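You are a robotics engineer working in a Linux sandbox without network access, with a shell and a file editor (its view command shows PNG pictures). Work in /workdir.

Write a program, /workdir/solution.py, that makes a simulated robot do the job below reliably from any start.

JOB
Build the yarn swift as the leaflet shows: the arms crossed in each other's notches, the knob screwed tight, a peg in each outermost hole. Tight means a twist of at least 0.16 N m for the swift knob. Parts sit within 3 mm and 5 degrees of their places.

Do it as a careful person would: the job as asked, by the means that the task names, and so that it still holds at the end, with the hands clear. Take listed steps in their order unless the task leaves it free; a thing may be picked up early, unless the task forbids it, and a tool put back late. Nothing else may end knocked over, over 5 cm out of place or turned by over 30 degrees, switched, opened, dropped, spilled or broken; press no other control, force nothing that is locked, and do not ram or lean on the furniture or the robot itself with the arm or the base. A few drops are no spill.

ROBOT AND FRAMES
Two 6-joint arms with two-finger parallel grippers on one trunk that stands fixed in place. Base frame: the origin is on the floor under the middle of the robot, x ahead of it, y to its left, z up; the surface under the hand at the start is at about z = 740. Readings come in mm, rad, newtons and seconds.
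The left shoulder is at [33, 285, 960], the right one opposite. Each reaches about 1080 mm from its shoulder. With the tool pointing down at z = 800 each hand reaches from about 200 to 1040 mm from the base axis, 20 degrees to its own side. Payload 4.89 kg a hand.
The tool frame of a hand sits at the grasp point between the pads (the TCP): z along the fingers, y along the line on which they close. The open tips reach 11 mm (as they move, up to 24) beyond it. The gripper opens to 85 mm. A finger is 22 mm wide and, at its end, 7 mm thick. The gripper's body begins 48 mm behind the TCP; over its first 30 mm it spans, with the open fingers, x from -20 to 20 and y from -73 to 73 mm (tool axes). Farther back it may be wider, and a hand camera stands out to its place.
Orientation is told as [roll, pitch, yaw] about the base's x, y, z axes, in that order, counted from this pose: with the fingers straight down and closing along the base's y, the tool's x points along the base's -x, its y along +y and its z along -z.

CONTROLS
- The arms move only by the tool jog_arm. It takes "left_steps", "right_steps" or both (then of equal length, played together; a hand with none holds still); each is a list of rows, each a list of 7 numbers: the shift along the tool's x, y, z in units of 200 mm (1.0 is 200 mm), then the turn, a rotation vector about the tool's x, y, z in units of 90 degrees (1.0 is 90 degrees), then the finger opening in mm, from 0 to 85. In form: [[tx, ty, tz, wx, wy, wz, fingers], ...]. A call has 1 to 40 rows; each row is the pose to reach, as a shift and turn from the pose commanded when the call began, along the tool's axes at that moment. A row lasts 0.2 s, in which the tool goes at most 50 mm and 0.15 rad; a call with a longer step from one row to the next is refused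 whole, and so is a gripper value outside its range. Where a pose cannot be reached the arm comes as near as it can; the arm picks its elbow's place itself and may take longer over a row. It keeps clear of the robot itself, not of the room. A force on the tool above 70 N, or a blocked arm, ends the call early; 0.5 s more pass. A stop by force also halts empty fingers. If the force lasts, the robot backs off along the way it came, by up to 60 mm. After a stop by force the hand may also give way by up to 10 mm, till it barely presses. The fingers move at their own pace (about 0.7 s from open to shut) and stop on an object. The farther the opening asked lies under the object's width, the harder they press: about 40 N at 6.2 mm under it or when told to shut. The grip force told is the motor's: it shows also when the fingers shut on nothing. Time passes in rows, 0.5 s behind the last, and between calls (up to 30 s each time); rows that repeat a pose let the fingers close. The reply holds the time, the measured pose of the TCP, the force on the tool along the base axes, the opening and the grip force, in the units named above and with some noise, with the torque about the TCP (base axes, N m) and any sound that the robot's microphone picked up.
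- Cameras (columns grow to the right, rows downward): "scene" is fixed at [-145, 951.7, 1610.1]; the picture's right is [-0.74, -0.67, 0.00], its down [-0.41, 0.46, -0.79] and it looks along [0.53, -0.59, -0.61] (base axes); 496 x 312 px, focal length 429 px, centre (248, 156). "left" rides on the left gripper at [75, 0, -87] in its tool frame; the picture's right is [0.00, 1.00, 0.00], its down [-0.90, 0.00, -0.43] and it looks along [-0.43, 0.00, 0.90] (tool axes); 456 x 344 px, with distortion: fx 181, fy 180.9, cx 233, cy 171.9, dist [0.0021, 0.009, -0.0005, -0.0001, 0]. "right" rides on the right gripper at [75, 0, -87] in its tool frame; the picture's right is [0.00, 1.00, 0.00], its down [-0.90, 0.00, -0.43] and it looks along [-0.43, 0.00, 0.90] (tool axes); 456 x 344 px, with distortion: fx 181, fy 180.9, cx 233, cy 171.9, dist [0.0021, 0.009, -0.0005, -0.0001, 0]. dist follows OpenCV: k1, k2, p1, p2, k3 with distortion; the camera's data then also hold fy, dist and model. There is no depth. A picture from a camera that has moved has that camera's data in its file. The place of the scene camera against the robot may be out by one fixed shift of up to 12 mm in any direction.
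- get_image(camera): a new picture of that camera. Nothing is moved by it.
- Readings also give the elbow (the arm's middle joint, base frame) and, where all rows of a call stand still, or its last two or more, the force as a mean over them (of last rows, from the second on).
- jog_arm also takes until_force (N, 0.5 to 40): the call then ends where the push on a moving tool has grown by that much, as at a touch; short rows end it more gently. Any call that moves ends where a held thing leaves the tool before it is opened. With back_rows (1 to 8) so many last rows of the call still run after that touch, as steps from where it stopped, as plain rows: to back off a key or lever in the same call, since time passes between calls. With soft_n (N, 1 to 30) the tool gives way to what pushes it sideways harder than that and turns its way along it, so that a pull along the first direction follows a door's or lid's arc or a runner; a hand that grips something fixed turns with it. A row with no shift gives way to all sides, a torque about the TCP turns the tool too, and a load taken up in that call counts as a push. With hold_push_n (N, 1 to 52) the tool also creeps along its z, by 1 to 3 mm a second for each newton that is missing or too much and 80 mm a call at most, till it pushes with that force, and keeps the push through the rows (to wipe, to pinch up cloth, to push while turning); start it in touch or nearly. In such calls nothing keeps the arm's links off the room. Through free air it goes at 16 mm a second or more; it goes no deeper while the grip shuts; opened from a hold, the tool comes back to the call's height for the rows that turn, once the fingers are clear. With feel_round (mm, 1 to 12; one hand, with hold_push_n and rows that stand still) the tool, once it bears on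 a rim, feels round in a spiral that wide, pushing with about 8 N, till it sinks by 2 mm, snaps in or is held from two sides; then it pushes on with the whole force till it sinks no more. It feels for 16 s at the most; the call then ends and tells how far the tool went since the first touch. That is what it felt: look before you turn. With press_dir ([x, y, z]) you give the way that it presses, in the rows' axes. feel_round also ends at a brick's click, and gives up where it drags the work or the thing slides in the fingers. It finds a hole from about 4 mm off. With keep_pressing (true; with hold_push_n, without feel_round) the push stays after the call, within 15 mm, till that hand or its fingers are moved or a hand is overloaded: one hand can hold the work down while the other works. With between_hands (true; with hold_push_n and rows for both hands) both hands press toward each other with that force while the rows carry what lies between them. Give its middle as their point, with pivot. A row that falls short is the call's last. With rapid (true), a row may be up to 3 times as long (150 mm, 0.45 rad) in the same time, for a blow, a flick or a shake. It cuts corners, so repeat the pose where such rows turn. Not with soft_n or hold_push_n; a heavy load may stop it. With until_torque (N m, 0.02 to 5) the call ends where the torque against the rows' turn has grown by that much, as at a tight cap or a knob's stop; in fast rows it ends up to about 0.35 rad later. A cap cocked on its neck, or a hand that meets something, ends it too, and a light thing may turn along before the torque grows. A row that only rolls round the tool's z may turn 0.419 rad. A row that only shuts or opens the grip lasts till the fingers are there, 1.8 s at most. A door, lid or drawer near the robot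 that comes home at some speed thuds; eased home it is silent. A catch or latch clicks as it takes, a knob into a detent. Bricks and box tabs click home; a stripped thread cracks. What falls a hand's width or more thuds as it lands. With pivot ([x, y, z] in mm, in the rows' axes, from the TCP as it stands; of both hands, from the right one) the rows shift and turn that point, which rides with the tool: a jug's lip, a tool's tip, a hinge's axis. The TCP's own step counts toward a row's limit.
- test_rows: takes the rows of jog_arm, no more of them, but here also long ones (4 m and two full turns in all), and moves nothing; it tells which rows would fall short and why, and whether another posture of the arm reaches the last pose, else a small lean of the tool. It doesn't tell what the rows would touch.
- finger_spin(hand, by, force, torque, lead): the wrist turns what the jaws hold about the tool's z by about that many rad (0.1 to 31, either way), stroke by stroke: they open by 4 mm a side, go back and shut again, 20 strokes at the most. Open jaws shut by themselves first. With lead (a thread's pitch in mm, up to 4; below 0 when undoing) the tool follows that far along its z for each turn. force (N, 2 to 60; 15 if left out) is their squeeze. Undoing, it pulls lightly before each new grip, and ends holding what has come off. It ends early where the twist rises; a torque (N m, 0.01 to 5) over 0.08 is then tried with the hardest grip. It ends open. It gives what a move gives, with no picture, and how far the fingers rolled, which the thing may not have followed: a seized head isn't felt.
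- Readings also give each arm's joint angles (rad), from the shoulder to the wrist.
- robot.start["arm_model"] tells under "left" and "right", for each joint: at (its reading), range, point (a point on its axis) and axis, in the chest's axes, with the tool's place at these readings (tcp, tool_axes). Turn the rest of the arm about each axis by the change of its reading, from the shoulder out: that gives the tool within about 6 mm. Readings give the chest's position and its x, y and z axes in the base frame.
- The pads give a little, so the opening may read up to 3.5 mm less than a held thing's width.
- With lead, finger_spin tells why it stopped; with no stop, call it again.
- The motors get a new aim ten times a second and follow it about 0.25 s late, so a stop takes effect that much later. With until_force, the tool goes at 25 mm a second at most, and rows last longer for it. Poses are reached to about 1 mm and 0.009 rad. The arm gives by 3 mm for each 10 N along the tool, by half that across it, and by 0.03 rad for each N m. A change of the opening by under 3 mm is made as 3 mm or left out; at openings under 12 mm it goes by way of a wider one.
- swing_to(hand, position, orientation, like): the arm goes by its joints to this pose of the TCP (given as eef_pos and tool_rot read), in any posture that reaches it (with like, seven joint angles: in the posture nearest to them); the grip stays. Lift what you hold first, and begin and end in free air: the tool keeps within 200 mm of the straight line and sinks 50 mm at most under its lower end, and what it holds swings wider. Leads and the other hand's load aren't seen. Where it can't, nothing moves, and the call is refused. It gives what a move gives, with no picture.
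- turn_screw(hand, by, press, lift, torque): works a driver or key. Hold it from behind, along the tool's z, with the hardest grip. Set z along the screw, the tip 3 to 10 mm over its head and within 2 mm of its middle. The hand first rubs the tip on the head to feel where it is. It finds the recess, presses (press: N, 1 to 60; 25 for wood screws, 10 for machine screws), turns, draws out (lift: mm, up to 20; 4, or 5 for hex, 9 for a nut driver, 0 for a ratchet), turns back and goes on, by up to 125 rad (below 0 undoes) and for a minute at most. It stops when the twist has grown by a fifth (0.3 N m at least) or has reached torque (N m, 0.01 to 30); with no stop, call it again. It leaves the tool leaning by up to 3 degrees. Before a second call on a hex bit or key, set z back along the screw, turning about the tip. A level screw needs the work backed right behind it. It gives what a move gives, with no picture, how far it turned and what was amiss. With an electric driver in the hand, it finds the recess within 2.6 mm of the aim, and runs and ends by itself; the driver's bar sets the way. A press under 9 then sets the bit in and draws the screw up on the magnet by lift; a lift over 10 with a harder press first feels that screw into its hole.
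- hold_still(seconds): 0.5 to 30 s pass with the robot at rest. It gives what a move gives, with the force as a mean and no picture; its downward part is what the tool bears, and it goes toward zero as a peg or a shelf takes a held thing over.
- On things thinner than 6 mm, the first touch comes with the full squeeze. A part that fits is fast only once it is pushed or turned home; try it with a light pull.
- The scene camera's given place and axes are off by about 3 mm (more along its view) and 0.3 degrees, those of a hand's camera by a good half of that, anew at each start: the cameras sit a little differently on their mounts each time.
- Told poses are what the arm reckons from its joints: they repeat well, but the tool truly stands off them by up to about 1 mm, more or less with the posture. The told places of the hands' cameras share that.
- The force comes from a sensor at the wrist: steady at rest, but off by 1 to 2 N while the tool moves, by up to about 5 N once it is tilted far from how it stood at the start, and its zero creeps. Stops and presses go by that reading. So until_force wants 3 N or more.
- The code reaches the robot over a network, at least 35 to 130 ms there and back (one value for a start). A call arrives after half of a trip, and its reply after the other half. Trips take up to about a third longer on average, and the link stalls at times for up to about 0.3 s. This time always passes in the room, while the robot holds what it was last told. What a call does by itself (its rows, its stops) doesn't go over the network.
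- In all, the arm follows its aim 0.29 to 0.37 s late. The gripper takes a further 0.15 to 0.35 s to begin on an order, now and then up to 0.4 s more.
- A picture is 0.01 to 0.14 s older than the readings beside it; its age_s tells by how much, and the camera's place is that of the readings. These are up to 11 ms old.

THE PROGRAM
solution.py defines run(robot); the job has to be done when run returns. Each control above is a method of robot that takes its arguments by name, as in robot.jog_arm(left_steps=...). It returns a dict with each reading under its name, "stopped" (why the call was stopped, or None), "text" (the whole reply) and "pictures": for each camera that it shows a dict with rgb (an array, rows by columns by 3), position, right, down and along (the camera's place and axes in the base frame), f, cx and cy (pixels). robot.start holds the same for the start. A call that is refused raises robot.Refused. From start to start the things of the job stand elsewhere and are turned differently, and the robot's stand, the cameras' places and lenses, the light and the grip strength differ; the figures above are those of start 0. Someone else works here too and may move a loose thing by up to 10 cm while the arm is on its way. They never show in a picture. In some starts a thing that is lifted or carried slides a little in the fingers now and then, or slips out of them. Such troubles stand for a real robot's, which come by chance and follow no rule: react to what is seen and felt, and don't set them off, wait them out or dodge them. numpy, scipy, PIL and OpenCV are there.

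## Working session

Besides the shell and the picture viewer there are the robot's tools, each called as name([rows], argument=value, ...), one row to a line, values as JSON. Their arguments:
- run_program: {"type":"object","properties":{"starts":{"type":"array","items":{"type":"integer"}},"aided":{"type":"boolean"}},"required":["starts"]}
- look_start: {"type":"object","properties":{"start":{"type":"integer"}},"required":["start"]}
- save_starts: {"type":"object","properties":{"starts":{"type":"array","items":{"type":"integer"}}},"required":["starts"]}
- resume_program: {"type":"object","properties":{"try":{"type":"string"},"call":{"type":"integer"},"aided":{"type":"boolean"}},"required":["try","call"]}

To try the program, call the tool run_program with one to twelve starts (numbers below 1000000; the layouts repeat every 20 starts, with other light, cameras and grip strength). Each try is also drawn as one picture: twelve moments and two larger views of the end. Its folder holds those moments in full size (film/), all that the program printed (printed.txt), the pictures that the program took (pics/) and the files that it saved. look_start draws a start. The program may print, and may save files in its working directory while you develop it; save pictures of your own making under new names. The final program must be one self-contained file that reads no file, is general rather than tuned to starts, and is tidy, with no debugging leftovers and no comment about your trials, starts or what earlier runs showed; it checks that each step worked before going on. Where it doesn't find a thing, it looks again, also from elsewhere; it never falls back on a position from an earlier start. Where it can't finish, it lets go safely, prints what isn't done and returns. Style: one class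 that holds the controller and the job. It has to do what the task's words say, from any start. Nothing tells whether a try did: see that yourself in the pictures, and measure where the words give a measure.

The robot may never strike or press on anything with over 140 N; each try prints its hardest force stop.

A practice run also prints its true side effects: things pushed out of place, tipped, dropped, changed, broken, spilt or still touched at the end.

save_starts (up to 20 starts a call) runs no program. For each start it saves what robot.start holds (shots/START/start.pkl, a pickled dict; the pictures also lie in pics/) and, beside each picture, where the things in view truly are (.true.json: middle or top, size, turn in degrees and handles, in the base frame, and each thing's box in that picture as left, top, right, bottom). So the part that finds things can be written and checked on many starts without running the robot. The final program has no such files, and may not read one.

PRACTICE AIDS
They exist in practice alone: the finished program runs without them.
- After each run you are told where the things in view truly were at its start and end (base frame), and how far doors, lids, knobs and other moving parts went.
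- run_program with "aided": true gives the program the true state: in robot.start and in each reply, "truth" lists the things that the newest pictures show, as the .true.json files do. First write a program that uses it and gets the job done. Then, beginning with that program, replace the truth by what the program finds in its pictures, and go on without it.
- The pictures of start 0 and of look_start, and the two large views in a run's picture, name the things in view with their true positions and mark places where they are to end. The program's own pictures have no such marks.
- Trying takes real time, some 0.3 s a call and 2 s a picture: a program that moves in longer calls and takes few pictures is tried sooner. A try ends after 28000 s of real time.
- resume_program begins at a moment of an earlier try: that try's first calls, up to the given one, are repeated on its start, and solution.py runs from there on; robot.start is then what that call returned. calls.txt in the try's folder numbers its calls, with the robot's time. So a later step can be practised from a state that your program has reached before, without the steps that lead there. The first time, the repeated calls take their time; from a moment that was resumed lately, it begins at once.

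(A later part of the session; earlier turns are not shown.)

run_program(starts=[80,82,86,87,98,99,83,84,85,88,89,90], aided=true)

```text
start 80: the program ran to its end; ended at 177 s after 187 calls; force stops 0; side effects: none; picture: runs/022_start80/film.png
truly, at the start (base frame, mm): 
truly, at the end (base frame, mm): 
lower the lower is not in the fingers | lower there is no room to grasp the lower | lower there is no room to grasp the lower | lower there is no room to grasp the lower | lower there is no room to grasp the lower | lower there is no room to grasp the lower | lower there is no room to grasp the lower | lower there is no room to grasp the lower Stopped. Not done: lower, upper, washer, knob, tightening, peg 0, peg 1, peg 2, peg 3, last look
END t 177.1 2

start 82: the program ran to its end; ended at 261 s after 234 calls; force stops 0; side effects: none; picture: runs/022_start82/film.png
truly, at the start (base frame, mm): 
truly, at the end (base frame, mm): swift foot middle [655.0, -28.0, 786.0], turned 89.0 degrees; swift arm middle [656.0, -28.0, 806.0], turned -110.0 degrees; swift arm middle [655.0, -28.0, 806.0], turned -20.0 degrees; brass washer middle [583.0, -354.0, 758.0], turned -90.0 degrees; yarn peg middle [735.0, -214.0, 799.0], turned -100.0 degrees; yarn peg middle [727.0, -258.0, 799.0], turned -100.0 degrees; yarn peg middle [719.0, -302.0, 799.0], turned -100.0 degrees; yarn peg middle [711.0, -346.0, 799.0], turned -100.0 degrees; swift knob middle [564.0, -547.0, 754.0], turned 68.0 degrees
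lower the lower is not in the fingers | upper the upper is not in the fingers END t 261.3 4

start 86: the program ran to its end; ended at 231 s after 200 calls; force stops 0; side effects: none; picture: runs/022_start86/film.png
truly, at the start (base frame, mm): 
truly, at the end (base frame, mm): swift foot middle [453.0, 68.0, 786.0], turned 117.0 degrees; swift arm middle [453.0, 68.0, 806.0], turned 85.0 degrees; swift arm middle [453.0, 68.0, 806.0], turned -5.0 degrees; brass washer middle [341.0, -175.0, 758.0], turned -74.0 degrees; yarn peg middle [584.0, -90.0, 799.0], turned -91.0 degrees; yarn peg middle [583.0, -135.0, 799.0], turned -91.0 degrees; yarn peg middle [583.0, -180.0, 799.0], turned -91.0 degrees; yarn peg middle [582.0, -225.0, 799.0], turned -91.0 degrees; swift knob middle [450.0, -251.0, 754.0], turned 170.0 degrees
lower the lower is not in the fingers | upper the upper is not in the fingers END t 231.1 4

start 87: the program ran to its end; ended at 213 s after 194 calls; force stops 0; side effects: none; picture: runs/022_start87/film.png
truly, at the start (base frame, mm): 
truly, at the end (base frame, mm): swift foot middle [599.0, 45.0, 786.0], turned 67.0 degrees; swift arm middle [599.0, 45.0, 806.0], turned 75.0 degrees; swift arm middle [599.0, 45.0, 806.0], turned -15.0 degrees; brass washer middle [486.0, -235.0, 758.0], turned -55.0 degrees; yarn peg middle [684.0, -114.0, 799.0], turned -89.0 degrees; yarn peg middle [685.0, -159.0, 799.0], turned -89.0 degrees; yarn peg middle [687.0, -249.0, 799.0], turned -89.0 degrees; swift knob middle [490.0, -383.0, 754.0], turned 100.0 degrees
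lower the lower is not in the fingers | upper the upper is not in the fingers END t 212.9 4

start 98: the program ran to its end; ended at 255 s after 219 calls; force stops 0; side effects: none; picture: runs/022_start98/film.png
truly, at the start (base frame, mm): 
truly, at the end (base frame, mm): swift foot middle [658.0, -108.0, 786.0], turned -145.0 degrees; bearing bush middle [657.0, -108.0, 791.0], turned 169.0 degrees; swift arm middle [657.0, -108.0, 806.0], turned 39.0 degrees; swift arm middle [597.0, 85.0, 755.0], turned -15.0 degrees; brass washer middle [432.0, -346.0, 758.0], turned -108.0 degrees; yarn peg middle [655.0, -265.0, 799.0], turned -92.0 degrees; yarn peg middle [653.0, -310.0, 799.0], turned -92.0 degrees; yarn peg middle [650.0, -400.0, 799.0], turned -92.0 degrees; swift knob middle [765.0, -371.0, 754.0], turned -136.0 degrees; fittings board middle [432.0, -346.0, 748.0], turned -108.0 degrees
lower the lower is not in the fingers | upper the upper is not in the fingers | upper there is no room to grasp the upper | upper there is no room to grasp the upper | upper there is no room to grasp the upper | upper there is no room to grasp the upper | upper there is no room to grasp the upper | upper there is no room to grasp the upper | upper there is no room to grasp the upper Stopped. Not done: upper, washer, knob, tightening, peg 0, peg 1, peg 2, peg 3, last look
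END t 255.2 3

start 99: the program ran to its end; ended at 253 s after 207 calls; force stops 0; side effects: none; picture: runs/022_start99/film.png
truly, at the start (base frame, mm): 
truly, at the end (base frame, mm): swift foot middle [588.0, -48.0, 786.0], turned 11.0 degrees; bearing bush middle [589.0, -48.0, 791.0], turned -124.0 degrees; swift arm middle [588.0, -48.0, 806.0], turned -170.0 degrees; swift arm middle [588.0, -48.0, 806.0], turned -80.0 degrees; brass washer middle [461.0, -351.0, 758.0], turned -84.0 degrees; yarn peg middle [687.0, -331.0, 799.0], turned -69.0 degrees; yarn peg middle [703.0, -373.0, 799.0], turned -69.0 degrees; yarn peg middle [719.0, -415.0, 799.0], turned -69.0 degrees; yarn peg middle [734.0, -458.0, 799.0], turned -69.0 degrees; swift knob middle [420.0, -251.0, 762.0], turned -153.0 degrees; fittings board middle [461.0, -351.0, 748.0], turned -84.0 degrees
lower the lower is not in the fingers | upper the upper is not in the fingers END t 253.2 4

start 83: the program ran to its end; ended at 426 s after 359 calls; force stops 0; side effects: none; picture: runs/022_start83/film.png
truly, at the start (base frame, mm): swift foot middle [620.0, 185.0, 786.0], turned 114.0 degrees; bearing bush middle [763.0, -267.0, 746.0], turned 144.0 degrees; swift arm middle [665.0, 380.0, 749.0], turned -3.0 degrees; swift arm middle [588.0, 502.0, 749.0], turned 3.0 degrees; brass washer middle [552.0, -82.0, 758.0], turned -88.0 degrees; yarn peg middle [667.0, -39.0, 799.0], turned -98.0 degrees; yarn peg middle [661.0, -84.0, 799.0], turned -98.0 degrees; yarn peg middle [655.0, -128.0, 799.0], turned -98.0 degrees; yarn peg middle [649.0, -173.0, 799.0], turned -98.0 degrees; swift knob middle [479.0, -86.0, 754.0],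 turned 176.0 degrees; yarn peg block middle [658.0, -106.0, 751.0], turned -98.0 degrees; fittings board middle [552.0, -82.0, 748.0], turned -88.0 degrees; leaflet middle [878.0, 94.0, 873.0], turned -88.0 degrees
truly, at the end (base frame, mm): swift foot middle [513.0, 146.0, 786.0], turned 171.0 degrees; swift arm middle [513.0, 146.0, 806.0], turned 5.0 degrees; swift arm middle [513.0, 146.0, 806.0], turned -85.0 degrees; brass washer middle [552.0, -82.0, 758.0], turned -88.0 degrees; yarn peg middle [667.0, -39.0, 799.0], turned -98.0 degrees; yarn peg middle [661.0, -84.0, 799.0], turned -98.0 degrees; yarn peg middle [655.0, -128.0, 799.0], turned -98.0 degrees; yarn peg middle [649.0, -173.0, 799.0], turned -98.0 degrees; swift knob middle [479.0, -86.0, 754.0], turned 176.0 degrees
foot the foot is not in the fingers | bush the bush is not in the fingers | lower the lower is not in the fingers | lower the lower is not in the fingers | upper the upper is not in the fingers END t 425.5 4

start 84: the program ran to its end; ended at 1351 s after 1090 calls; force stops 0; side effects: none; picture: runs/022_start84/film.png
truly, at the start (base frame, mm): swift foot middle [645.0, 231.0, 786.0], turned 169.0 degrees; bearing bush middle [750.0, 13.0, 746.0], turned -160.0 degrees; swift arm middle [448.0, 131.0, 749.0], turned 87.0 degrees; swift arm middle [668.0, 381.0, 749.0], turned -7.0 degrees; brass washer middle [507.0, -173.0, 758.0], turned -94.0 degrees; yarn peg middle [764.0, -132.0, 799.0], turned -90.0 degrees; yarn peg middle [763.0, -177.0, 799.0], turned -90.0 degrees; yarn peg middle [763.0, -222.0, 799.0], turned -90.0 degrees; yarn peg middle [763.0, -267.0, 799.0], turned -90.0 degrees; swift knob middle [636.0, -148.0, 754.0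], turned 127.0 degrees; yarn peg block middle [763.0, -200.0, 751.0], turned -90.0 degrees; cotton reel middle [946.0, -470.0, 768.0], turned -90.0 degrees; cotton reel middle [996.0, -400.0, 768.0], turned -90.0 degrees; fittings board middle [507.0, -173.0, 748.0], turned -94.0 degrees; leaflet middle [935.0, 38.0, 873.0], turned -86.0 degrees
truly, at the end (base frame, mm): swift foot middle [585.0, 81.0, 786.0], turned -175.0 degrees; bearing bush middle [585.0, 81.0, 791.0], turned -158.0 degrees; swift arm middle [469.0, 164.0, 749.0], turned 47.0 degrees; swift arm middle [668.0, 381.0, 749.0], turned -7.0 degrees; brass washer middle [507.0, -173.0, 758.0], turned -94.0 degrees; yarn peg middle [764.0, -132.0, 799.0], turned -90.0 degrees; yarn peg middle [763.0, -177.0, 799.0], turned -90.0 degrees; yarn peg middle [763.0, -222.0, 799.0], turned -90.0 degrees; yarn peg middle [763.0, -267.0, 799.0], turned -90.0 degrees; swift knob middle [636.0, -148.0, 754.0], turned 127.0 degrees
lower the lower is not in the fingers | lower the lower could not be got at | lower the lower could not be got at | lower the lower could not be got at | lower the lower could not be got at | lower the lower could not be got at | lower the lower could not be got at | lower the lower could not be got at Stopped. Not done: lower, upper, washer, knob, tightening, peg 0, peg 1, peg 2, peg 3, last look
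END t 1351.4 2

start 85: the program ran to its end; ended at 223 s after 219 calls; force stops 0; side effects: none; picture: runs/022_start85/film.png
truly, at the start (base frame, mm): swift foot middle [578.0, 30.0, 786.0], turned -164.0 degrees; bearing bush middle [520.0, -204.0, 754.0], turned -54.0 degrees; swift arm middle [675.0, 221.0, 749.0], turned -175.0 degrees; swift arm middle [672.0, 313.0, 749.0], turned 8.0 degrees; brass washer middle [501.0, -303.0, 758.0], turned -88.0 degrees; yarn peg middle [742.0, -180.0, 799.0], turned -93.0 degrees; yarn peg middle [739.0, -225.0, 799.0], turned -93.0 degrees; yarn peg middle [737.0, -270.0, 799.0], turned -93.0 degrees; yarn peg middle [734.0, -315.0, 799.0], turned -93.0 degrees; swift knob middle [489.0, -123.0, 754.0], turned 84.0 degrees; fittings board middle [501.0, -303.0, 748.0], turned -88.0 degrees; yarn peg block middle [738.0, -247.0, 751.0], turned -93.0 degrees
truly, at the end (base frame, mm): swift foot middle [578.0, 30.0, 786.0], turned -164.0 degrees; bearing bush middle [578.0, 30.0, 791.0], turned -71.0 degrees; swift arm middle [578.0, 30.0, 806.0], turned -153.0 degrees; swift arm middle [629.0, 174.0, 749.0], turned -15.0 degrees; brass washer middle [501.0, -303.0, 758.0], turned -88.0 degrees; yarn peg middle [742.0, -180.0, 799.0], turned -93.0 degrees; yarn peg middle [739.0, -225.0, 799.0], turned -93.0 degrees; yarn peg middle [737.0, -270.0, 799.0], turned -93.0 degrees; yarn peg middle [734.0, -315.0, 799.0], turned -93.0 degrees; swift knob middle [489.0, -123.0, 754.0], turned 84.0 degrees
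lower the lower is not in the fingers | upper the upper is not in the fingers | upper there is no room to grasp the upper | upper there is no room to grasp the upper | upper there is no room to grasp the upper | upper there is no room to grasp the upper | upper there is no room to grasp the upper | upper there is no room to grasp the upper | upper there is no room to grasp the upper Stopped. Not done: upper, washer, knob, tightening, peg 0, peg 1, peg 2, peg 3, last look
END t 223.0 3

start 88: the program ran to its end; ended at 187 s after 170 calls; force stops 0; side effects: none; picture: runs/022_start88/film.png
truly, at the start (base frame, mm): swift foot middle [448.0, 167.0, 786.0], turned 143.0 degrees; bearing bush middle [486.0, -137.0, 746.0], turned 99.0 degrees; swift arm middle [480.0, -40.0, 749.0], turned 7.0 degrees; swift arm middle [473.0, 382.0, 749.0], turned 1.0 degrees; brass washer middle [438.0, -297.0, 758.0], turned -89.0 degrees; yarn peg middle [571.0, -141.0, 799.0], turned -96.0 degrees; yarn peg middle [566.0, -186.0, 799.0], turned -96.0 degrees; yarn peg middle [562.0, -231.0, 799.0], turned -96.0 degrees; yarn peg middle [557.0, -276.0, 799.0], turned -96.0 degrees; swift knob middle [354.0, -183.0, 754.0], turned -59.0 degrees; leaflet middle [804.0, 104.0, 873.0], turned -85.0 degrees; fittings board middle [438.0, -297.0, 748.0], turned -89.0 degrees; yarn peg block middle [564.0, -208.0, 751.0], turned -96.0 degrees
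truly, at the end (base frame, mm): swift foot middle [448.0, 167.0, 786.0], turned 143.0 degrees; swift arm middle [448.0, 167.0, 806.0], turned 30.0 degrees; swift arm middle [448.0, 167.0, 806.0], turned -60.0 degrees; brass washer middle [438.0, -297.0, 758.0], turned -89.0 degrees; yarn peg middle [571.0, -141.0, 799.0], turned -96.0 degrees; yarn peg middle [566.0, -186.0, 799.0], turned -96.0 degrees; yarn peg middle [562.0, -231.0, 799.0], turned -96.0 degrees; yarn peg middle [557.0, -276.0, 799.0], turned -96.0 degrees; swift knob middle [354.0, -183.0, 754.0], turned -59.0 degrees; fittings board middle [438.0, -297.0, 748.0], turned -89.0 degrees
lower the lower is not in the fingers | upper the upper is not in the fingers END t 187.2 4

start 89: the program ran to its end; ended at 1299 s after 1104 calls; force stops 0; side effects: none; picture: runs/022_start89/film.png
truly, at the start (base frame, mm): swift foot middle [654.0, 8.0, 786.0], turned -178.0 degrees; bearing bush middle [521.0, 69.0, 746.0], turned 97.0 degrees; swift arm middle [526.0, 185.0, 749.0], turned 172.0 degrees; swift arm middle [670.0, 291.0, 749.0], turned 3.0 degrees; brass washer middle [417.0, -341.0, 758.0], turned -108.0 degrees; yarn peg middle [620.0, -216.0, 799.0], turned -114.0 degrees; yarn peg middle [602.0, -257.0, 799.0], turned -114.0 degrees; yarn peg middle [583.0, -298.0, 799.0], turned -114.0 degrees; yarn peg middle [565.0, -339.0, 799.0], turned -114.0 degrees; swift knob middle [540.0, -130.0, 754.0], turned -112.0 degrees; yarn peg block middle [593.0, -277.0, 751.0], turned -114.0 degrees; fittings board middle [417.0, -341.0, 748.0], turned -108.0 degrees; leaflet middle [885.0, -25.0, 873.0], turned -100.0 degrees
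truly, at the end (base frame, mm): swift foot middle [615.0, -12.0, 786.0], turned -118.0 degrees; bearing bush middle [615.0, -12.0, 791.0], turned 72.0 degrees; swift arm middle [574.0, 106.0, 749.0], turned -161.0 degrees; swift arm middle [670.0, 291.0, 749.0], turned 3.0 degrees; brass washer middle [417.0, -341.0, 758.0], turned -108.0 degrees; yarn peg middle [620.0, -216.0, 799.0], turned -114.0 degrees; yarn peg middle [602.0, -257.0, 799.0], turned -114.0 degrees; yarn peg middle [583.0, -298.0, 799.0], turned -114.0 degrees; yarn peg middle [565.0, -339.0, 799.0], turned -114.0 degrees; swift knob middle [540.0, -130.0, 754.0], turned -112.0 degrees; fittings board middle [417.0, -341.0, 748.0], turned -108.0 degrees
lower the lower is not in the fingers | lower the lower could not be got at | lower the lower could not be got at | lower the lower could not be got at | lower the lower could not be got at | lower the lower could not be got at | lower the lower could not be got at | lower the lower could not be got at Stopped. Not done: lower, upper, washer, knob, tightening, peg 0, peg 1, peg 2, peg 3, last look
END t 1298.9 2

start 90: the program ran to its end; ended at 169 s after 190 calls; force stops 0; side effects: none; picture: runs/022_start90/film.png
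truly, at the start (base frame, mm): swift foot middle [747.0, 137.0, 786.0], turned -88.0 degrees; bearing bush middle [478.0, 104.0, 746.0], turned -58.0 degrees; swift arm middle [618.0, 373.0, 749.0], turned 4.0 degrees; swift arm middle [608.0, 510.0, 749.0], turned -20.0 degrees; brass washer middle [495.0, -163.0, 758.0], turned -103.0 degrees; yarn peg middle [720.0, -17.0, 799.0], turned -119.0 degrees; yarn peg middle [698.0, -56.0, 799.0], turned -119.0 degrees; yarn peg middle [675.0, -95.0, 799.0], turned -119.0 degrees; yarn peg middle [653.0, -134.0, 799.0], turned -119.0 degrees; swift knob middle [638.0, -306.0, 754.0], turned -2.0 degrees; fittings board middle [495.0, -163.0, 748.0], turned -103.0 degrees; yarn peg block middle [687.0, -76.0, 751.0], turned -119.0 degrees
truly, at the end (base frame, mm): swift foot middle [597.0, 68.0, 786.0], turned -103.0 degrees; bearing bush middle [598.0, 68.0, 791.0], turned -57.0 degrees; swift arm middle [550.0, 160.0, 749.0], turned 53.0 degrees; swift arm middle [608.0, 510.0, 749.0], turned -20.0 degrees; brass washer middle [495.0, -163.0, 758.0], turned -103.0 degrees; yarn peg middle [720.0, -17.0, 799.0], turned -119.0 degrees; yarn peg middle [698.0, -56.0, 799.0], turned -119.0 degrees; yarn peg middle [675.0, -95.0, 799.0], turned -119.0 degrees; yarn peg middle [653.0, -134.0, 799.0], turned -119.0 degrees; swift knob middle [638.0, -306.0, 754.0], turned -2.0 degrees
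lower the lower is not in the fingers | lower there is no room to grasp the lower | lower there is no room to grasp the lower | lower there is no room to grasp the lower | lower there is no room to grasp the lower | lower there is no room to grasp the lower | lower there is no room to grasp the lower | lower there is no room to grasp the lower Stopped. Not done: lower, upper, washer, knob, tightening, peg 0, peg 1, peg 2, peg 3, last look
END t 168.5 2
```

```bash
cd /workdir; ls; ls runs | tail -20; wc -l src/* dev/hook.py; cat mk.sh
```

```text
__pycache__
dev
mk.sh
pics
runs
shots
solution.py
src
start0
021_start60
021_start62
021_start66
021_start67
021_start71
021_start72
021_start78
021_start79
022_start80
022_start82
022_start83
022_start84
022_start85
022_start86
022_start87
022_start88
022_start89
022_start90
022_start98
022_start99
  303 src/a_head.py
  124 src/b_shapes.py
  894 src/c_job.py
   60 dev/hook.py
 1381 total
#!/bin/sh
cd /workdir; cat src/a_head.py src/b_shapes.py src/c_job.py > solution.py
[ -n "$2" ] && echo "_DROP = lambda rng: $2" >> solution.py
[ "$1" = dev ] && cat dev/hook.py >> solution.py
python3 -m py_compile solution.py && wc -l solution.py
```

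```bash
cd /workdir; cat src/a_head.py
```

```text
"""Builds the yarn swift: foot, bush, two crossed arms, washer, knob and four pegs.

Lengths are mm, angles rad. A pose is a 4 x 4 matrix in the base frame; a thing's own
origin is the middle of its underside.
"""
from itertools import product
from types import SimpleNamespace as Record

import cv2
import numpy as np
from scipy.spatial import ConvexHull, cKDTree
from scipy.spatial.transform import Rotation

TABLE = 740.0
UP = np.array([0.0, 0.0, 1.0])
DOWN = np.diag([-1.0, 1.0, -1.0, 1.0])

# Lightness, redness and greenness against the table top, each as (low, high).
COLOURS = {
    "table": ((-0.4, 0.4), (-0.1, 0.08), (-0.03, 0.03)),
    "green": ((-1.6, -0.35), (-0.45, 0.05), (0.08, 0.4)),
    "white": ((0.1, 1.2), (0.12, 0.4), (-0.05, 0.03)),
    "grey": ((-1.0, 1.2), (0.14, 0.4), (-0.05, 0.03)),
    "beech": ((-0.6, 0.6), (0.55, 1.2), (0.015, 0.14)),
    "brass": ((-1.5, 0.7), (0.95, 2.0), (0.14, 0.5)),
    "black": ((-2.2, -0.45), (0.11, 0.35), (-0.07, 0.01)),
    "red": ((-2.0, -0.3), (0.55, 1.5), (-0.4, -0.1)),
    "brown": ((-1.6, -0.25), (0.45, 1.2), (-0.1, 0.0)),
    "paper": ((-0.35, 0.6), (0.17, 0.45), (-0.05, 0.03)),
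}
COLOUR_SLACK = np.array([0.15, 0.07, 0.03], np.float32)


# ---------------------------------------------------------------- geometry

def pose_of(position=(0, 0, 0), turn=(0, 0, 0)):
    pose = np.eye(4)
    pose[:3, :3], pose[:3, 3] = Rotation.from_rotvec(turn).as_matrix(), position
    return pose


def level(x, y, z, yaw=0.0):
    return pose_of((x, y, z), (0, 0, yaw))


def place(pose, points):
    return np.asarray(points, float) @ pose[:3, :3].T + pose[:3, 3]


def inverse(pose):
    return np.linalg.inv(pose)


def turn_of(pose):
    return Rotation.from_matrix(pose[:3, :3]).as_rotvec()


def yaw_of(pose):
    return np.arctan2(-pose[0, 1], pose[1, 1])


def tilt_of(pose):
    return np.arccos(np.clip(pose[2, 2], -1, 1))


def wrapped(angle, period=2 * np.pi):
    return (angle + period / 2) % period - period / 2


def ring(radius, z=0.0, x=0.0, count=48):
    angle = np.arange(count) * 2 * np.pi / count
    return np.c_[x + radius * np.cos(angle), radius * np.sin(angle), np.full(count, z)]


def lathe(*profile):
    """A convex round piece from its (radius, height) corners."""
    return np.vstack([ring(radius, z) for radius, z in profile])


def lattice(xs, ys, zs):
    return np.stack(np.meshgrid(xs, ys, zs, indexing="ij"), -1).reshape(-1, 3).astype(float)


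def fingertip(opening):
    """How far the finger tips reach beyond the TCP."""
    return np.sqrt(57.15 ** 2 - (opening / 2 - 6) ** 2) - 32.15


def gripper_boxes(opening):
    """Boxes that hold the gripper, as ranges along the tool's x, y and z."""
    half, tip = opening / 2, fingertip(opening)
    boxes = [(-20, 20, -73, 73, -78, -48), (-38, 38, -66, 66, -150, -66),
             (38, 100, -25, 25, -125, -70), (-65, 65, -65, 65, -400, -150)]
    for side in (-1, 1):
        for x, out, near, far in ((11, 8, 0, 10), (11, 15, 10, 36), (20, 33, 36, 70)):
            boxes.append((-x, x, *sorted((side * half, side * (half + out))), tip - far, tip - near))
    return np.array(boxes, float).reshape(-1, 3, 2)


# ---------------------------------------------------------------- pictures

def project(view, points):
    q = (np.asarray(points, float) - view.camera[:3, 3]) @ view.camera[:3, :3]
    depth = np.maximum(q[..., 2], 1.0)
    x, y = np.clip(q[..., 0] / depth, -2.5, 2.5), np.clip(q[..., 1] / depth, -2.5, 2.5)
    k1, k2, p1, p2, k3 = view.dist
    r2 = x * x + y * y
    radial = 1 + r2 * (k1 + r2 * (k2 + r2 * k3))
    u = x * radial + 2 * p1 * x * y + p2 * (r2 + 2 * x * x)
    v = y * radial + p1 * (r2 + 2 * y * y) + 2 * p2 * x * y
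    return np.stack([u, v], -1) * view.focal + view.centre


def sample(image, pixels):
    flat = np.asarray(pixels, np.float32).reshape(len(pixels), -1, 2)
    values = cv2.remap(image, flat[..., 0], flat[..., 1], cv2.INTER_LINEAR)
    return values.reshape(pixels.shape[:-1] + image.shape[2:])


def masked(view, pieces, pose):
    """The view without what lies behind these convex pieces."""
    clear = view.clear.copy()
    for piece in pieces:
        hull = cv2.convexHull(np.round(project(view, place(pose, piece))).astype(np.int32))
        cv2.fillConvexPoly(clear, hull, 0.0)
        cv2.polylines(clear, [hull], True, 0.0, 2)
    return Record(**{**vars(view), "clear": clear})


def camera_pose(picture):
    pose = np.eye(4)
    left, _, right = np.linalg.svd(np.array([picture["right"], picture["down"], picture["along"]]).T)
    pose[:3, :3], pose[:3, 3] = left @ right, picture["position"]
    return pose


def make_view(picture, tool, mount, opening):
    """A picture with its camera, the gripper masked, and colours told against the table's."""
    rgb = picture["rgb"].astype(np.float32)
    view = Record(rgb=cv2.GaussianBlur(rgb, (0, 0), 0.6), tool=tool, camera=tool @ mount,
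                  focal=np.array([picture["f"], picture.get("fy", picture["f"])]),
                  centre=np.array([picture["cx"], picture["cy"]]),
                  dist=np.array(picture.get("dist", np.zeros(5))),
                  clear=np.zeros(rgb.shape[:2], np.float32))
    view.clear[2:-2, 2:-2] = 1
    boxes = [lattice(*box) for box in gripper_boxes(opening)]
    links = [np.vstack([knuckle, lattice((-20, 20), [side * 73], [-55])]) for side, knuckle in ((-1, boxes[6]), (1, boxes[9]))]
    view = masked(view, [boxes[0], *boxes[4:], *links], tool)
    red, green, blue = cv2.split(np.log(cv2.GaussianBlur(rgb, (0, 0), 0.8) + 4))
    colour = np.dstack([(red + green + blue) / 3, red - blue, green - (red + blue) / 2])
    seen = colour[::2, ::2][view.clear[::2, ::2] > 0]
    seen = seen[seen[:, 0] > np.percentile(seen[:, 0], 35)]
    view.colour = colour - np.median(seen[seen[:, 1] < np.percentile(seen[:, 1], 35)], axis=0)
    return view


def likeness(colour, name):
    low, high = np.array(COLOURS[name], np.float32).T
    excess = np.maximum(low - colour, colour - high).clip(0) / COLOUR_SLACK
    return np.exp(-(excess ** 2).sum(-1))


def chart(views, colour, z, xs, ys):
    """A map of a colour at one height, fused from the views, and where it was seen."""
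    points = lattice(xs, ys, [z]).reshape(len(xs), len(ys), 3)
    total, weight = np.zeros((2, len(xs), len(ys)), np.float32)
    for view in views:
        pixels = project(view, points)
        nearness = (300 / np.linalg.norm(points - view.camera[:3, 3], axis=-1)) ** 4
        share = sample(view.clear, pixels) * nearness
        total += share * sample(likeness(view.colour, colour), pixels)
        weight += share
    return total / np.maximum(weight, 1e-6), (weight > 1e-3).astype(np.float32)


def match(views, pattern, yaws, middle, span, z, cell=2.0):
    """Scores each place and yaw round a middle for a pattern of coloured spots.

    A pattern lists (colour, weight, spots), the spots of one entry lying at one height.
    """
    pad = int(max(np.linalg.norm(spots[:, :2], axis=1).max() for _, _, spots in pattern) / cell) + 2
    counts = (np.ones(2) * span / cell).astype(int)
    xs, ys = (at + cell * np.arange(-n - pad, n + pad + 1) for at, n in zip(middle, counts))
    charts = {key: chart(views, key[0], z + key[1], xs, ys)
              for key in {(colour, spots[0, 2]) for colour, _, spots in pattern}}
    scores = np.zeros((len(yaws), 2 * counts[0] + 1, 2 * counts[1] + 1), np.float32)
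    for score, yaw in zip(scores, yaws):
        for colour, weight, spots in pattern:
            kernel = np.zeros((2 * pad + 1, 2 * pad + 1), np.float32)
            cells = np.round(place(level(0, 0, 0, yaw), spots)[:, :2] / cell).astype(int) + pad
            np.add.at(kernel, tuple(cells.T), 1 / len(spots))
            found, seen = (cv2.matchTemplate(layer, kernel, cv2.TM_CCORR) for layer in charts[colour, spots[0, 2]])
            score += weight * found / np.maximum(seen, 0.6)
    best = scores.argmax(0)
    return Record(score=scores.max(0), yaw=np.asarray(yaws)[best], places=lattice(xs[pad:-pad], ys[pad:-pad], [z]))


def outline(view, shape, pose):
    """Points on a thing's silhouette, rims and holes (own frame), their pixels and outward directions."""
    eye = view.camera[:3, 3]

    def flat(points):
        ray = place(pose, points) - eye
        return (200 * ray[:, :2] / np.maximum(-ray[:, 2:], 5)).astype(np.float32)

    def around(points):
        return points[cv2.convexHull(flat(points), returnPoints=False)[:, 0]]

    def walk(loop, spacing):
        closed = np.vstack([loop, loop[:1]])
        run = np.r_[0, np.cumsum(np.linalg.norm(np.diff(closed, axis=0), axis=1))]
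        marks = np.arange(0.5, run[-1] - 0.5, spacing)[:, None] + (0, 0.3)
        return np.stack([np.interp(marks, run, axis) for axis in closed.T], -1)

    def depth(steps, loop):
        hull = flat(loop)
        return np.array([cv2.pointPolygonTest(hull, spot, True) for spot in flat(steps[:, 0]).tolist()])

    bodies, found = [around(piece) for piece in shape.pieces], []
    for body in bodies:
        steps = walk(body, shape.spacing)
        found.append(steps[np.all([depth(steps, other) < (9 if other is body else -1) for other in bodies], axis=0)])
    for rim in shape.rims:
        steps = walk(around(rim), shape.spacing)
        found.append(steps[depth(steps, bodies[0]) > 3])
    for ends in shape.holes:
        far, near = sorted(ends, key=lambda end: place(pose, end[0])[2])
        steps = walk(around(far)[::-1], 1.2)
        found += [walk(around(near)[::-1], 1.2), steps[depth(steps, around(near)) > 2]]
    points, ahead = np.vstack(found).transpose(1, 0, 2)
    pixels = project(view, place(pose, points))
    along = project(view, place(pose, ahead)) - pixels
    normals = np.c_[-along[:, 1], along[:, 0]] / np.maximum(np.linalg.norm(along, axis=1, keepdims=True), 1e-9)
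    usable = np.minimum(sample(view.clear, pixels + 2 * normals), sample(view.clear, pixels - 2 * normals)) > 0.99
    return points[usable], pixels[usable], normals[usable]


def find_edges(view, shape, pose, reach):
    """Looks across the expected outline, up to `reach` pixels, for the thing's true edge."""
    points, pixels, normals = outline(view, shape, pose)
    if not len(points):
        return Record(view=view, points=points, pixels=pixels, normals=normals, weight=np.zeros(0))
    steps = np.arange(-reach - 2, reach + 2.1, 0.5)
    line = pixels[:, None] + steps[None, :, None] * normals[:, None]
    aside = np.c_[-normals[:, 1], normals[:, 0]][:, None]
    rgb, colour = (sum(sample(image, line + k * aside) for k in (-0.8, 0, 0.8)) / 3 for image in (view.rgb, view.colour))
    own = np.max([likeness(colour, name) for name in shape.colours], axis=0)
    contrast = np.linalg.norm((colour[:, 6:-2] - colour[:, 2:-6]) * (1, 1.5, 2), axis=-1)
    merit = contrast * (0.25 + own[:, :-8]) * (1.4 - own[:, 8:]) * sample(view.clear, line)[:, 4:-4]
    merit *= 1 - 0.3 * (steps[4:-4] / reach) ** 2
    rows, at = np.arange(len(points)), merit.argmax(1) + 4
    change = rgb[rows, at + 3] - rgb[rows, at - 3]
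    slope = np.einsum("nsc,nc->ns", np.gradient(rgb, axis=1), change).clip(0) ** 3
    slope *= np.abs(np.arange(len(steps)) - at[:, None]) <= 4
    offset = (slope * steps).sum(1) / np.maximum(slope.sum(1), 1e-9)
    return Record(view=view, points=points, pixels=pixels + offset[:, None] * normals, normals=normals,
                  weight=np.clip(merit.max(1) / 0.15, 0, 1))


def misses(edges, pose):
    """How far, in pixels, the edges that were found lie outside the outline at this pose."""
    return ((edges.pixels - project(edges.view, place(pose, edges.points))) * edges.normals).sum(1)


def solve(residuals, weight, spread, guess, tolerance):
    """Robust least squares; `spread` says how far from zero each unknown is likely to be."""
    for _ in range(6):
        now = residuals(guess)
        slopes = np.stack([(residuals(guess + 1e-3 * step) - now) * 1e3 for step in np.diag(spread)], -1)
        trust = weight / (1 + (now / tolerance) ** 2) ** 2
        normal = slopes.T @ (trust[:, None] * slopes) + np.eye(len(spread))
        guess = guess - spread * np.linalg.solve(normal, slopes.T @ (trust * now) + guess / spread)
    return guess


def fit(views, shape, pose, spread, reach=5, frame=None):
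    """Moves a thing's outline onto its edges in pictures.

    `spread` holds the likely shifts and turns along the axes of `frame`, which also is their
    pivot. Gives the pose and its quality, the share of the visible outline that lies on edges.
    """
    frame = level(*place(pose, shape.middle)) if frame is None else frame
    spread = np.maximum(np.r_[spread, 0.3], 1e-6)
    local = inverse(frame) @ pose

    def moved(change):
        return frame @ pose_of(change[:3], change[3:6]) @ local

    def residuals(change):
        return np.concatenate([misses(edge, moved(change)) for edge in edges]) - change[6]

    change = np.zeros(7)
    for span, tolerance in ((reach, reach / 2), (2, 1.2), (1.5, 0.7)):
        edges = [find_edges(view, shape, moved(change), span) for view in views]
        weight = np.concatenate([edge.weight for edge in edges])
        if len(weight) < 12:
            return Record(pose=pose, quality=0.0)
        change = solve(residuals, weight, spread, change, tolerance)
    return Record(pose=moved(change), quality=float(np.mean(weight * (np.abs(residuals(change)) < 0.7))))


def best_fit(views, shape, poses, *options):
    return max((fit(views, shape, pose, *options) for pose in poses), key=lambda found: found.quality)
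```

```bash
cd /workdir; cat src/b_shapes.py; cat dev/hook.py
```

```text
# ---------------------------------------------------------------- the things

def round_pattern(colour, radius, z, inner=0.0):
    spots = np.vstack([ring(r, z, count=24) for r in np.linspace(inner + 3, radius - 3, 4)])
    return [(colour, 1.0, spots), (colour, -1.0, np.vstack([ring(radius + 7, z), ring(radius + 11, z)]))]


def bar_pattern(colour, length, width, z):
    xs, ys = np.arange(4 - length / 2, length / 2, 8), np.arange(4 - width / 2, width / 2, 5)
    return [(colour, 1.0, lattice(xs, ys, [z])),
            (colour, -0.5, lattice(xs, [-width / 2 - 9, width / 2 + 9], [z])),
            (colour, -0.5, lattice(np.outer((-1, 1), length / 2 + np.array([6, 10, 14])).ravel(), ys, [z]))]


def block_pattern(sockets):
    pattern = [(colour, weight / 2, spots) for colour, weight, spots in bar_pattern("brown", 180, 60, 20)]
    for z in (50, 75, 100):
        pattern += [("red", 0.25, lattice(sockets, [-2, 0, 2], [z])),
                    ("red", -0.25, lattice(np.add.outer(sockets, (-22.5, 22.5)).ravel(), [-2, 0, 2], [z]))]
    return pattern


def leaflet_pattern():
    across = np.arange(-200, 201, 10)
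    pattern = [("paper", 0.3, lattice([6], across, [12])), ("paper", -0.3, lattice([-12], across, [0]))]
    for z in (25, 60, 100):
        pattern += [("paper", 0.25, lattice([z / 2], np.r_[across[:4], across[::4], across[-4:]], [z])),
                    ("paper", -0.15, lattice([z / 2], [-230, -220, 220, 230], [z]))]
    return pattern


def slab(length, width, *heights):
    return lattice(np.linspace(-length / 2, length / 2, length // 10 + 1),
                   np.linspace(-width / 2, width / 2, width // 10 + 1), heights)


def thing(colours=(), pieces=(), rims=(), holes=(), spacing=2.5, pattern=None, yaws=(0.0,), bulk=None,
          tilts=(0.0,), quality=0.7, **grasp):
    """What is known of one kind of thing.

    Its look: colours, convex pieces, rims and holes, a pattern to search for at these yaws, and
    the least quality of a true fit. The room it takes (bulk) and the tilts at which it can rest.
    How it is held: its width, the point that the pads hold, and how far that is beyond the TCP.
    """
    bulk = np.vstack(pieces) if bulk is None else bulk
    return Record(colours=colours, pieces=pieces, rims=rims, holes=holes, spacing=spacing, pattern=pattern, yaws=yaws,
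                  bulk=bulk, middle=(bulk.min(0) + bulk.max(0)) / 2, tilts=tilts, quality=quality, **grasp)


def bore(radius, low, high, x=0.0):
    return ring(radius, low, x, 24), ring(radius, high, x, 24)


def arm(web, offset):
    ends = [lattice(xs, (-15, 15), (0, 18)) for xs in ((-180, -15.5), (15.5, 180))]
    holes = [bore(5.3, *web)] + [bore(4.1, 0, 18, x) for x in (-160, -130, -100, 100, 130, 160)]
    return thing(["beech"], ends + [lattice((-20, 20), (-15, 15), web)], holes=holes, spacing=4,
                 pattern=bar_pattern("beech", 360, 30, 14), yaws=np.radians(np.arange(0, 180, 2)),
                 bulk=slab(360, 30, 0, 18), quality=0.84, width=30, hold=(offset, 0, 9), depth=17.5)


SOCKETS = np.array([-67.5, -22.5, 22.5, 67.5])
LEAFLET = lattice([0], np.arange(-210, 211, 15), np.arange(0, 271, 15))
LEAFLET[:, 0] = LEAFLET[:, 2] / 2
SHAPES = {
    "foot": thing(["green"], [lathe((72, 1.5), (72, 9.2), (70.8, 10.9))], spacing=3,
                  pattern=round_pattern("green", 72, 8, inner=30),
                  bulk=lathe((72, 0), (72, 8), (57, 12), (43, 17), (28, 21), (14, 25), (14, 45), (5, 57), (5, 69), (5, 81), (3, 93)),
                  width=28, hold=(0, 0, 35), depth=15),
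    "bush": thing(["grey"], [lathe((17.85, 0), (17.85, 12))], [ring(17.85, 12)], [bore(5.3, 0, 12)], 1.5,
                  round_pattern("white", 18, 12, inner=6), tilts=(0, np.pi / 2), quality=0.6,
                  width=36, hold=(0, 0, 6), depth=19.5),
    "washer": thing(["brass"], [lathe((15.9, 0), (15.9, 5))], [ring(15.9, 5)], [bore(5.3, 0, 5)], 1.5,
                    round_pattern("brass", 16, 5, inner=6), quality=0.55, width=32, hold=(0, 0, 2.5), depth=21),
    "knob": thing(["black"], [lathe((9.5, 0), (9.5, 16)), lathe((16.8, 16), (16.8, 25.5), (16.2, 27), (14.8, 28))],
                  spacing=1.5, pattern=round_pattern("black", 17, 24), tilts=(0, 1.14, np.pi / 2, np.pi),
                  width=34, hold=(0, 0, 21.5), depth=13.5),
    "peg": thing(["red"], [lathe((2.5, 0), (3.7, 1.5), (3.7, 17)), lathe((6.7, 16), (6.7, 91)),
                           lathe((6.7, 90), (8.5, 95), (8.5, 100), (5, 104))],
                 spacing=1.5, pattern=bar_pattern("red", 100, 14, 7), yaws=np.radians(np.arange(0, 180, 5)),
                 bulk=np.vstack([ring(7, z, count=8) for z in range(0, 105, 8)]), tilts=(1.55,), quality=0.6,
                 width=14, hold=(0, 0, 60), depth=15),
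    "lower": arm((0, 9), 0),
    "upper": arm((9, 18), 32),
    "block": thing(["brown"], [lattice((-90, 90), (-30, 30), (0, 23))], spacing=3, pattern=block_pattern(SOCKETS),
                   yaws=np.radians(np.arange(0, 180, 3)), bulk=slab(180, 60, 0, 23)),
    "board": thing(pattern=bar_pattern("brown", 210, 70, 8), yaws=np.radians(np.arange(0, 180, 5)), bulk=slab(210, 70, 8)),
    "leaflet": thing(pattern=leaflet_pattern(), yaws=np.radians(np.arange(-30, 31, 2)), bulk=LEAFLET),
}


def shape_of(name):
    return SHAPES[name.split()[0]]


def notch_depth(view, pose):
    """How plainly a notch shows on top of an arm: the steps in lightness at both of its edges."""
    steps = []
    for edge in (-15.5, 15.5):
        spots = lattice(edge + np.arange(-7, 7.1), (-11, -9, 9, 11), [18])
        profile = sample(view.colour, project(view, place(pose, spots)))[:, 0].reshape(-1, 4).mean(1)
        steps.append(np.abs(profile[3:] - profile[:-3]).max())
    return np.mean(steps)


def shows_peg(views, pose):
    """Whether a peg stands at a pose, in all the views that show its shaft."""
    shaft, shares = place(pose, lattice([0], [0], np.arange(30, 96, 4))), []
    for view in views:
        pixels = project(view, shaft)
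        seen = sample(view.clear, pixels) > 0.99
        if seen.sum() > 5:
            shares.append(likeness(sample(view.colour, pixels)[seen], "red").mean())
    print("shares", np.round(shares, 2), end=" ")
    return min(shares, default=0) > 0.5


def resting(shape, where, tilt):
    """The pose of a thing that lies tilted with its middle over a level pose."""
    tilted = pose_of(turn=(0, tilt, 0))
    x, y, _ = place(tilted, shape.middle)
    return where @ pose_of((-x, -y, -place(tilted, shape.bulk)[:, 2].min())) @ tilted


# ======== dev hooks
import pickle as _pk, traceback as _tb
_DROP = globals().get('_DROP', None)
class _Dev(SwiftBuilder):
    n = 0
    def look(self, hand):
        r = self.robot.get_image(camera=hand); picture = r["pictures"][hand]
        tool = self.measured(hand)
        _Dev.n += 1
        pic = dict(picture); pic['rgb'] = cv2.imencode('.png', picture['rgb'])[1]
        who = '/'.join(f.name for f in _tb.extract_stack()[:-1] if f.name in dir(SwiftBuilder) and f.name not in ('build', 'do'))
        _pk.dump(dict(pic=pic, tool=tool, mount=self.mount[hand], told=self.told_mount[hand], hand=hand, opening=self.reading[hand + '_opening'], truth=r.get('truth'),
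                      at=dict(self.at), load=self.load[hand] and dict(vars(self.load[hand])), done=list(self.done), who=who, t=self.reading['t'], aim=self.aim[hand],
                      astray=set(self.astray), table=self.table, holes=self.holes, direction=self.direction), open(f'v{_Dev.n:03d}.pkl', 'wb'))
        print(f'v{_Dev.n}{hand[0]}c{self.robot.calls}', end=' ')
        return make_view(picture, tool, self.mount[hand], self.reading[hand + "_opening"])
    def next_step(self):
        s = super().next_step()
        return None if s == self.robot.plan.get('until') else s
    def do(self, step, again):
        _pk.dump({k: v for k, v in vars(self).items() if k not in ('robot', 'reading')}, open(f's{self.robot.calls:03d}_{step.replace(" ", "")}.pkl', 'wb'))
        print('--', step, 't', self.reading['t'], 'call', self.robot.calls)
        if step == 'tightening' and self.robot.plan.get('skip'):
            holes = [(carrier, side) for carrier in ARMS for side in (-1, 1)]
            self.holes = dict(zip(PEGS, holes)); self.done.add(step); return
        super().do(step, again)
class _Rob:
    def __init__(self, r):
        self._r = r; self.calls = 0; self.start = r.start; self.Refused = r.Refused
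        self.rng = np.random.default_rng(int(abs(r.start['pictures']['left']['rgb'][::7, ::7].astype(int).sum())))
        self.plan = _DROP(self.rng) if _DROP else {}
    def __getattr__(self, k):
        f = getattr(self._r, k)
        def g(**kw):
            self.calls += 1
            for h in HANDS:
                load = self.b.load[h]
                if k == 'jog_arm' and load and self.plan.get(load.name) and h + '_steps' in kw and len(kw[h + '_steps']) > 5 and 'until_force' not in kw:
                    rows = kw[h + '_steps']; at = max(2, int(self.plan.pop(load.name) * len(rows)))
                    kw[h + '_steps'] = [r[:6] + [shape_of(load.name).width + 8 if i >= at else r[6]] for i, r in enumerate(rows[:at + 4])]
                    print('  DROP', load.name, at, len(rows))
                    out = f(**kw); out['stopped'] = 'left the tool'; return out
            out = f(**kw)
            if k != 'test_rows' and (out.get('stopped') and 'until_force' not in kw or 'heard' in out['text'] or 'short' in out['text']):
                print('  !!', self.calls, k, 't', out.get('t'), [l[:150] for l in out['text'].split('\n') if not l.startswith(('left_', 'right_', 't:', 'chest', 'left joints', 'right joints', 'truth', 'strokes', 'fingers'))])
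            return out
        return g
def run(robot):
    import io, contextlib
    with open('log.txt', 'w', buffering=1) as f, contextlib.redirect_stdout(f):
        r = _Rob(robot); r.b = b = _Dev(r)
        if globals().get('_STATE'):
            vars(b).update(_pk.loads(_STATE)); b.aim = {h: b.measured(h) for h in HANDS}
        try: b.build()
        except Exception: _tb.print_exc(file=f)
        print('END t', b.reading['t'], len(b.done))
    L = open('log.txt').readlines()
    print(' | '.join(l[l.index('SETBACK') + 8:].strip() for l in L if 'SETBACK' in l)[:500], ''.join(l for l in L[-2:] if 'END' in l or 'Error' in l or 'Stopped' in l)[-250:])
```

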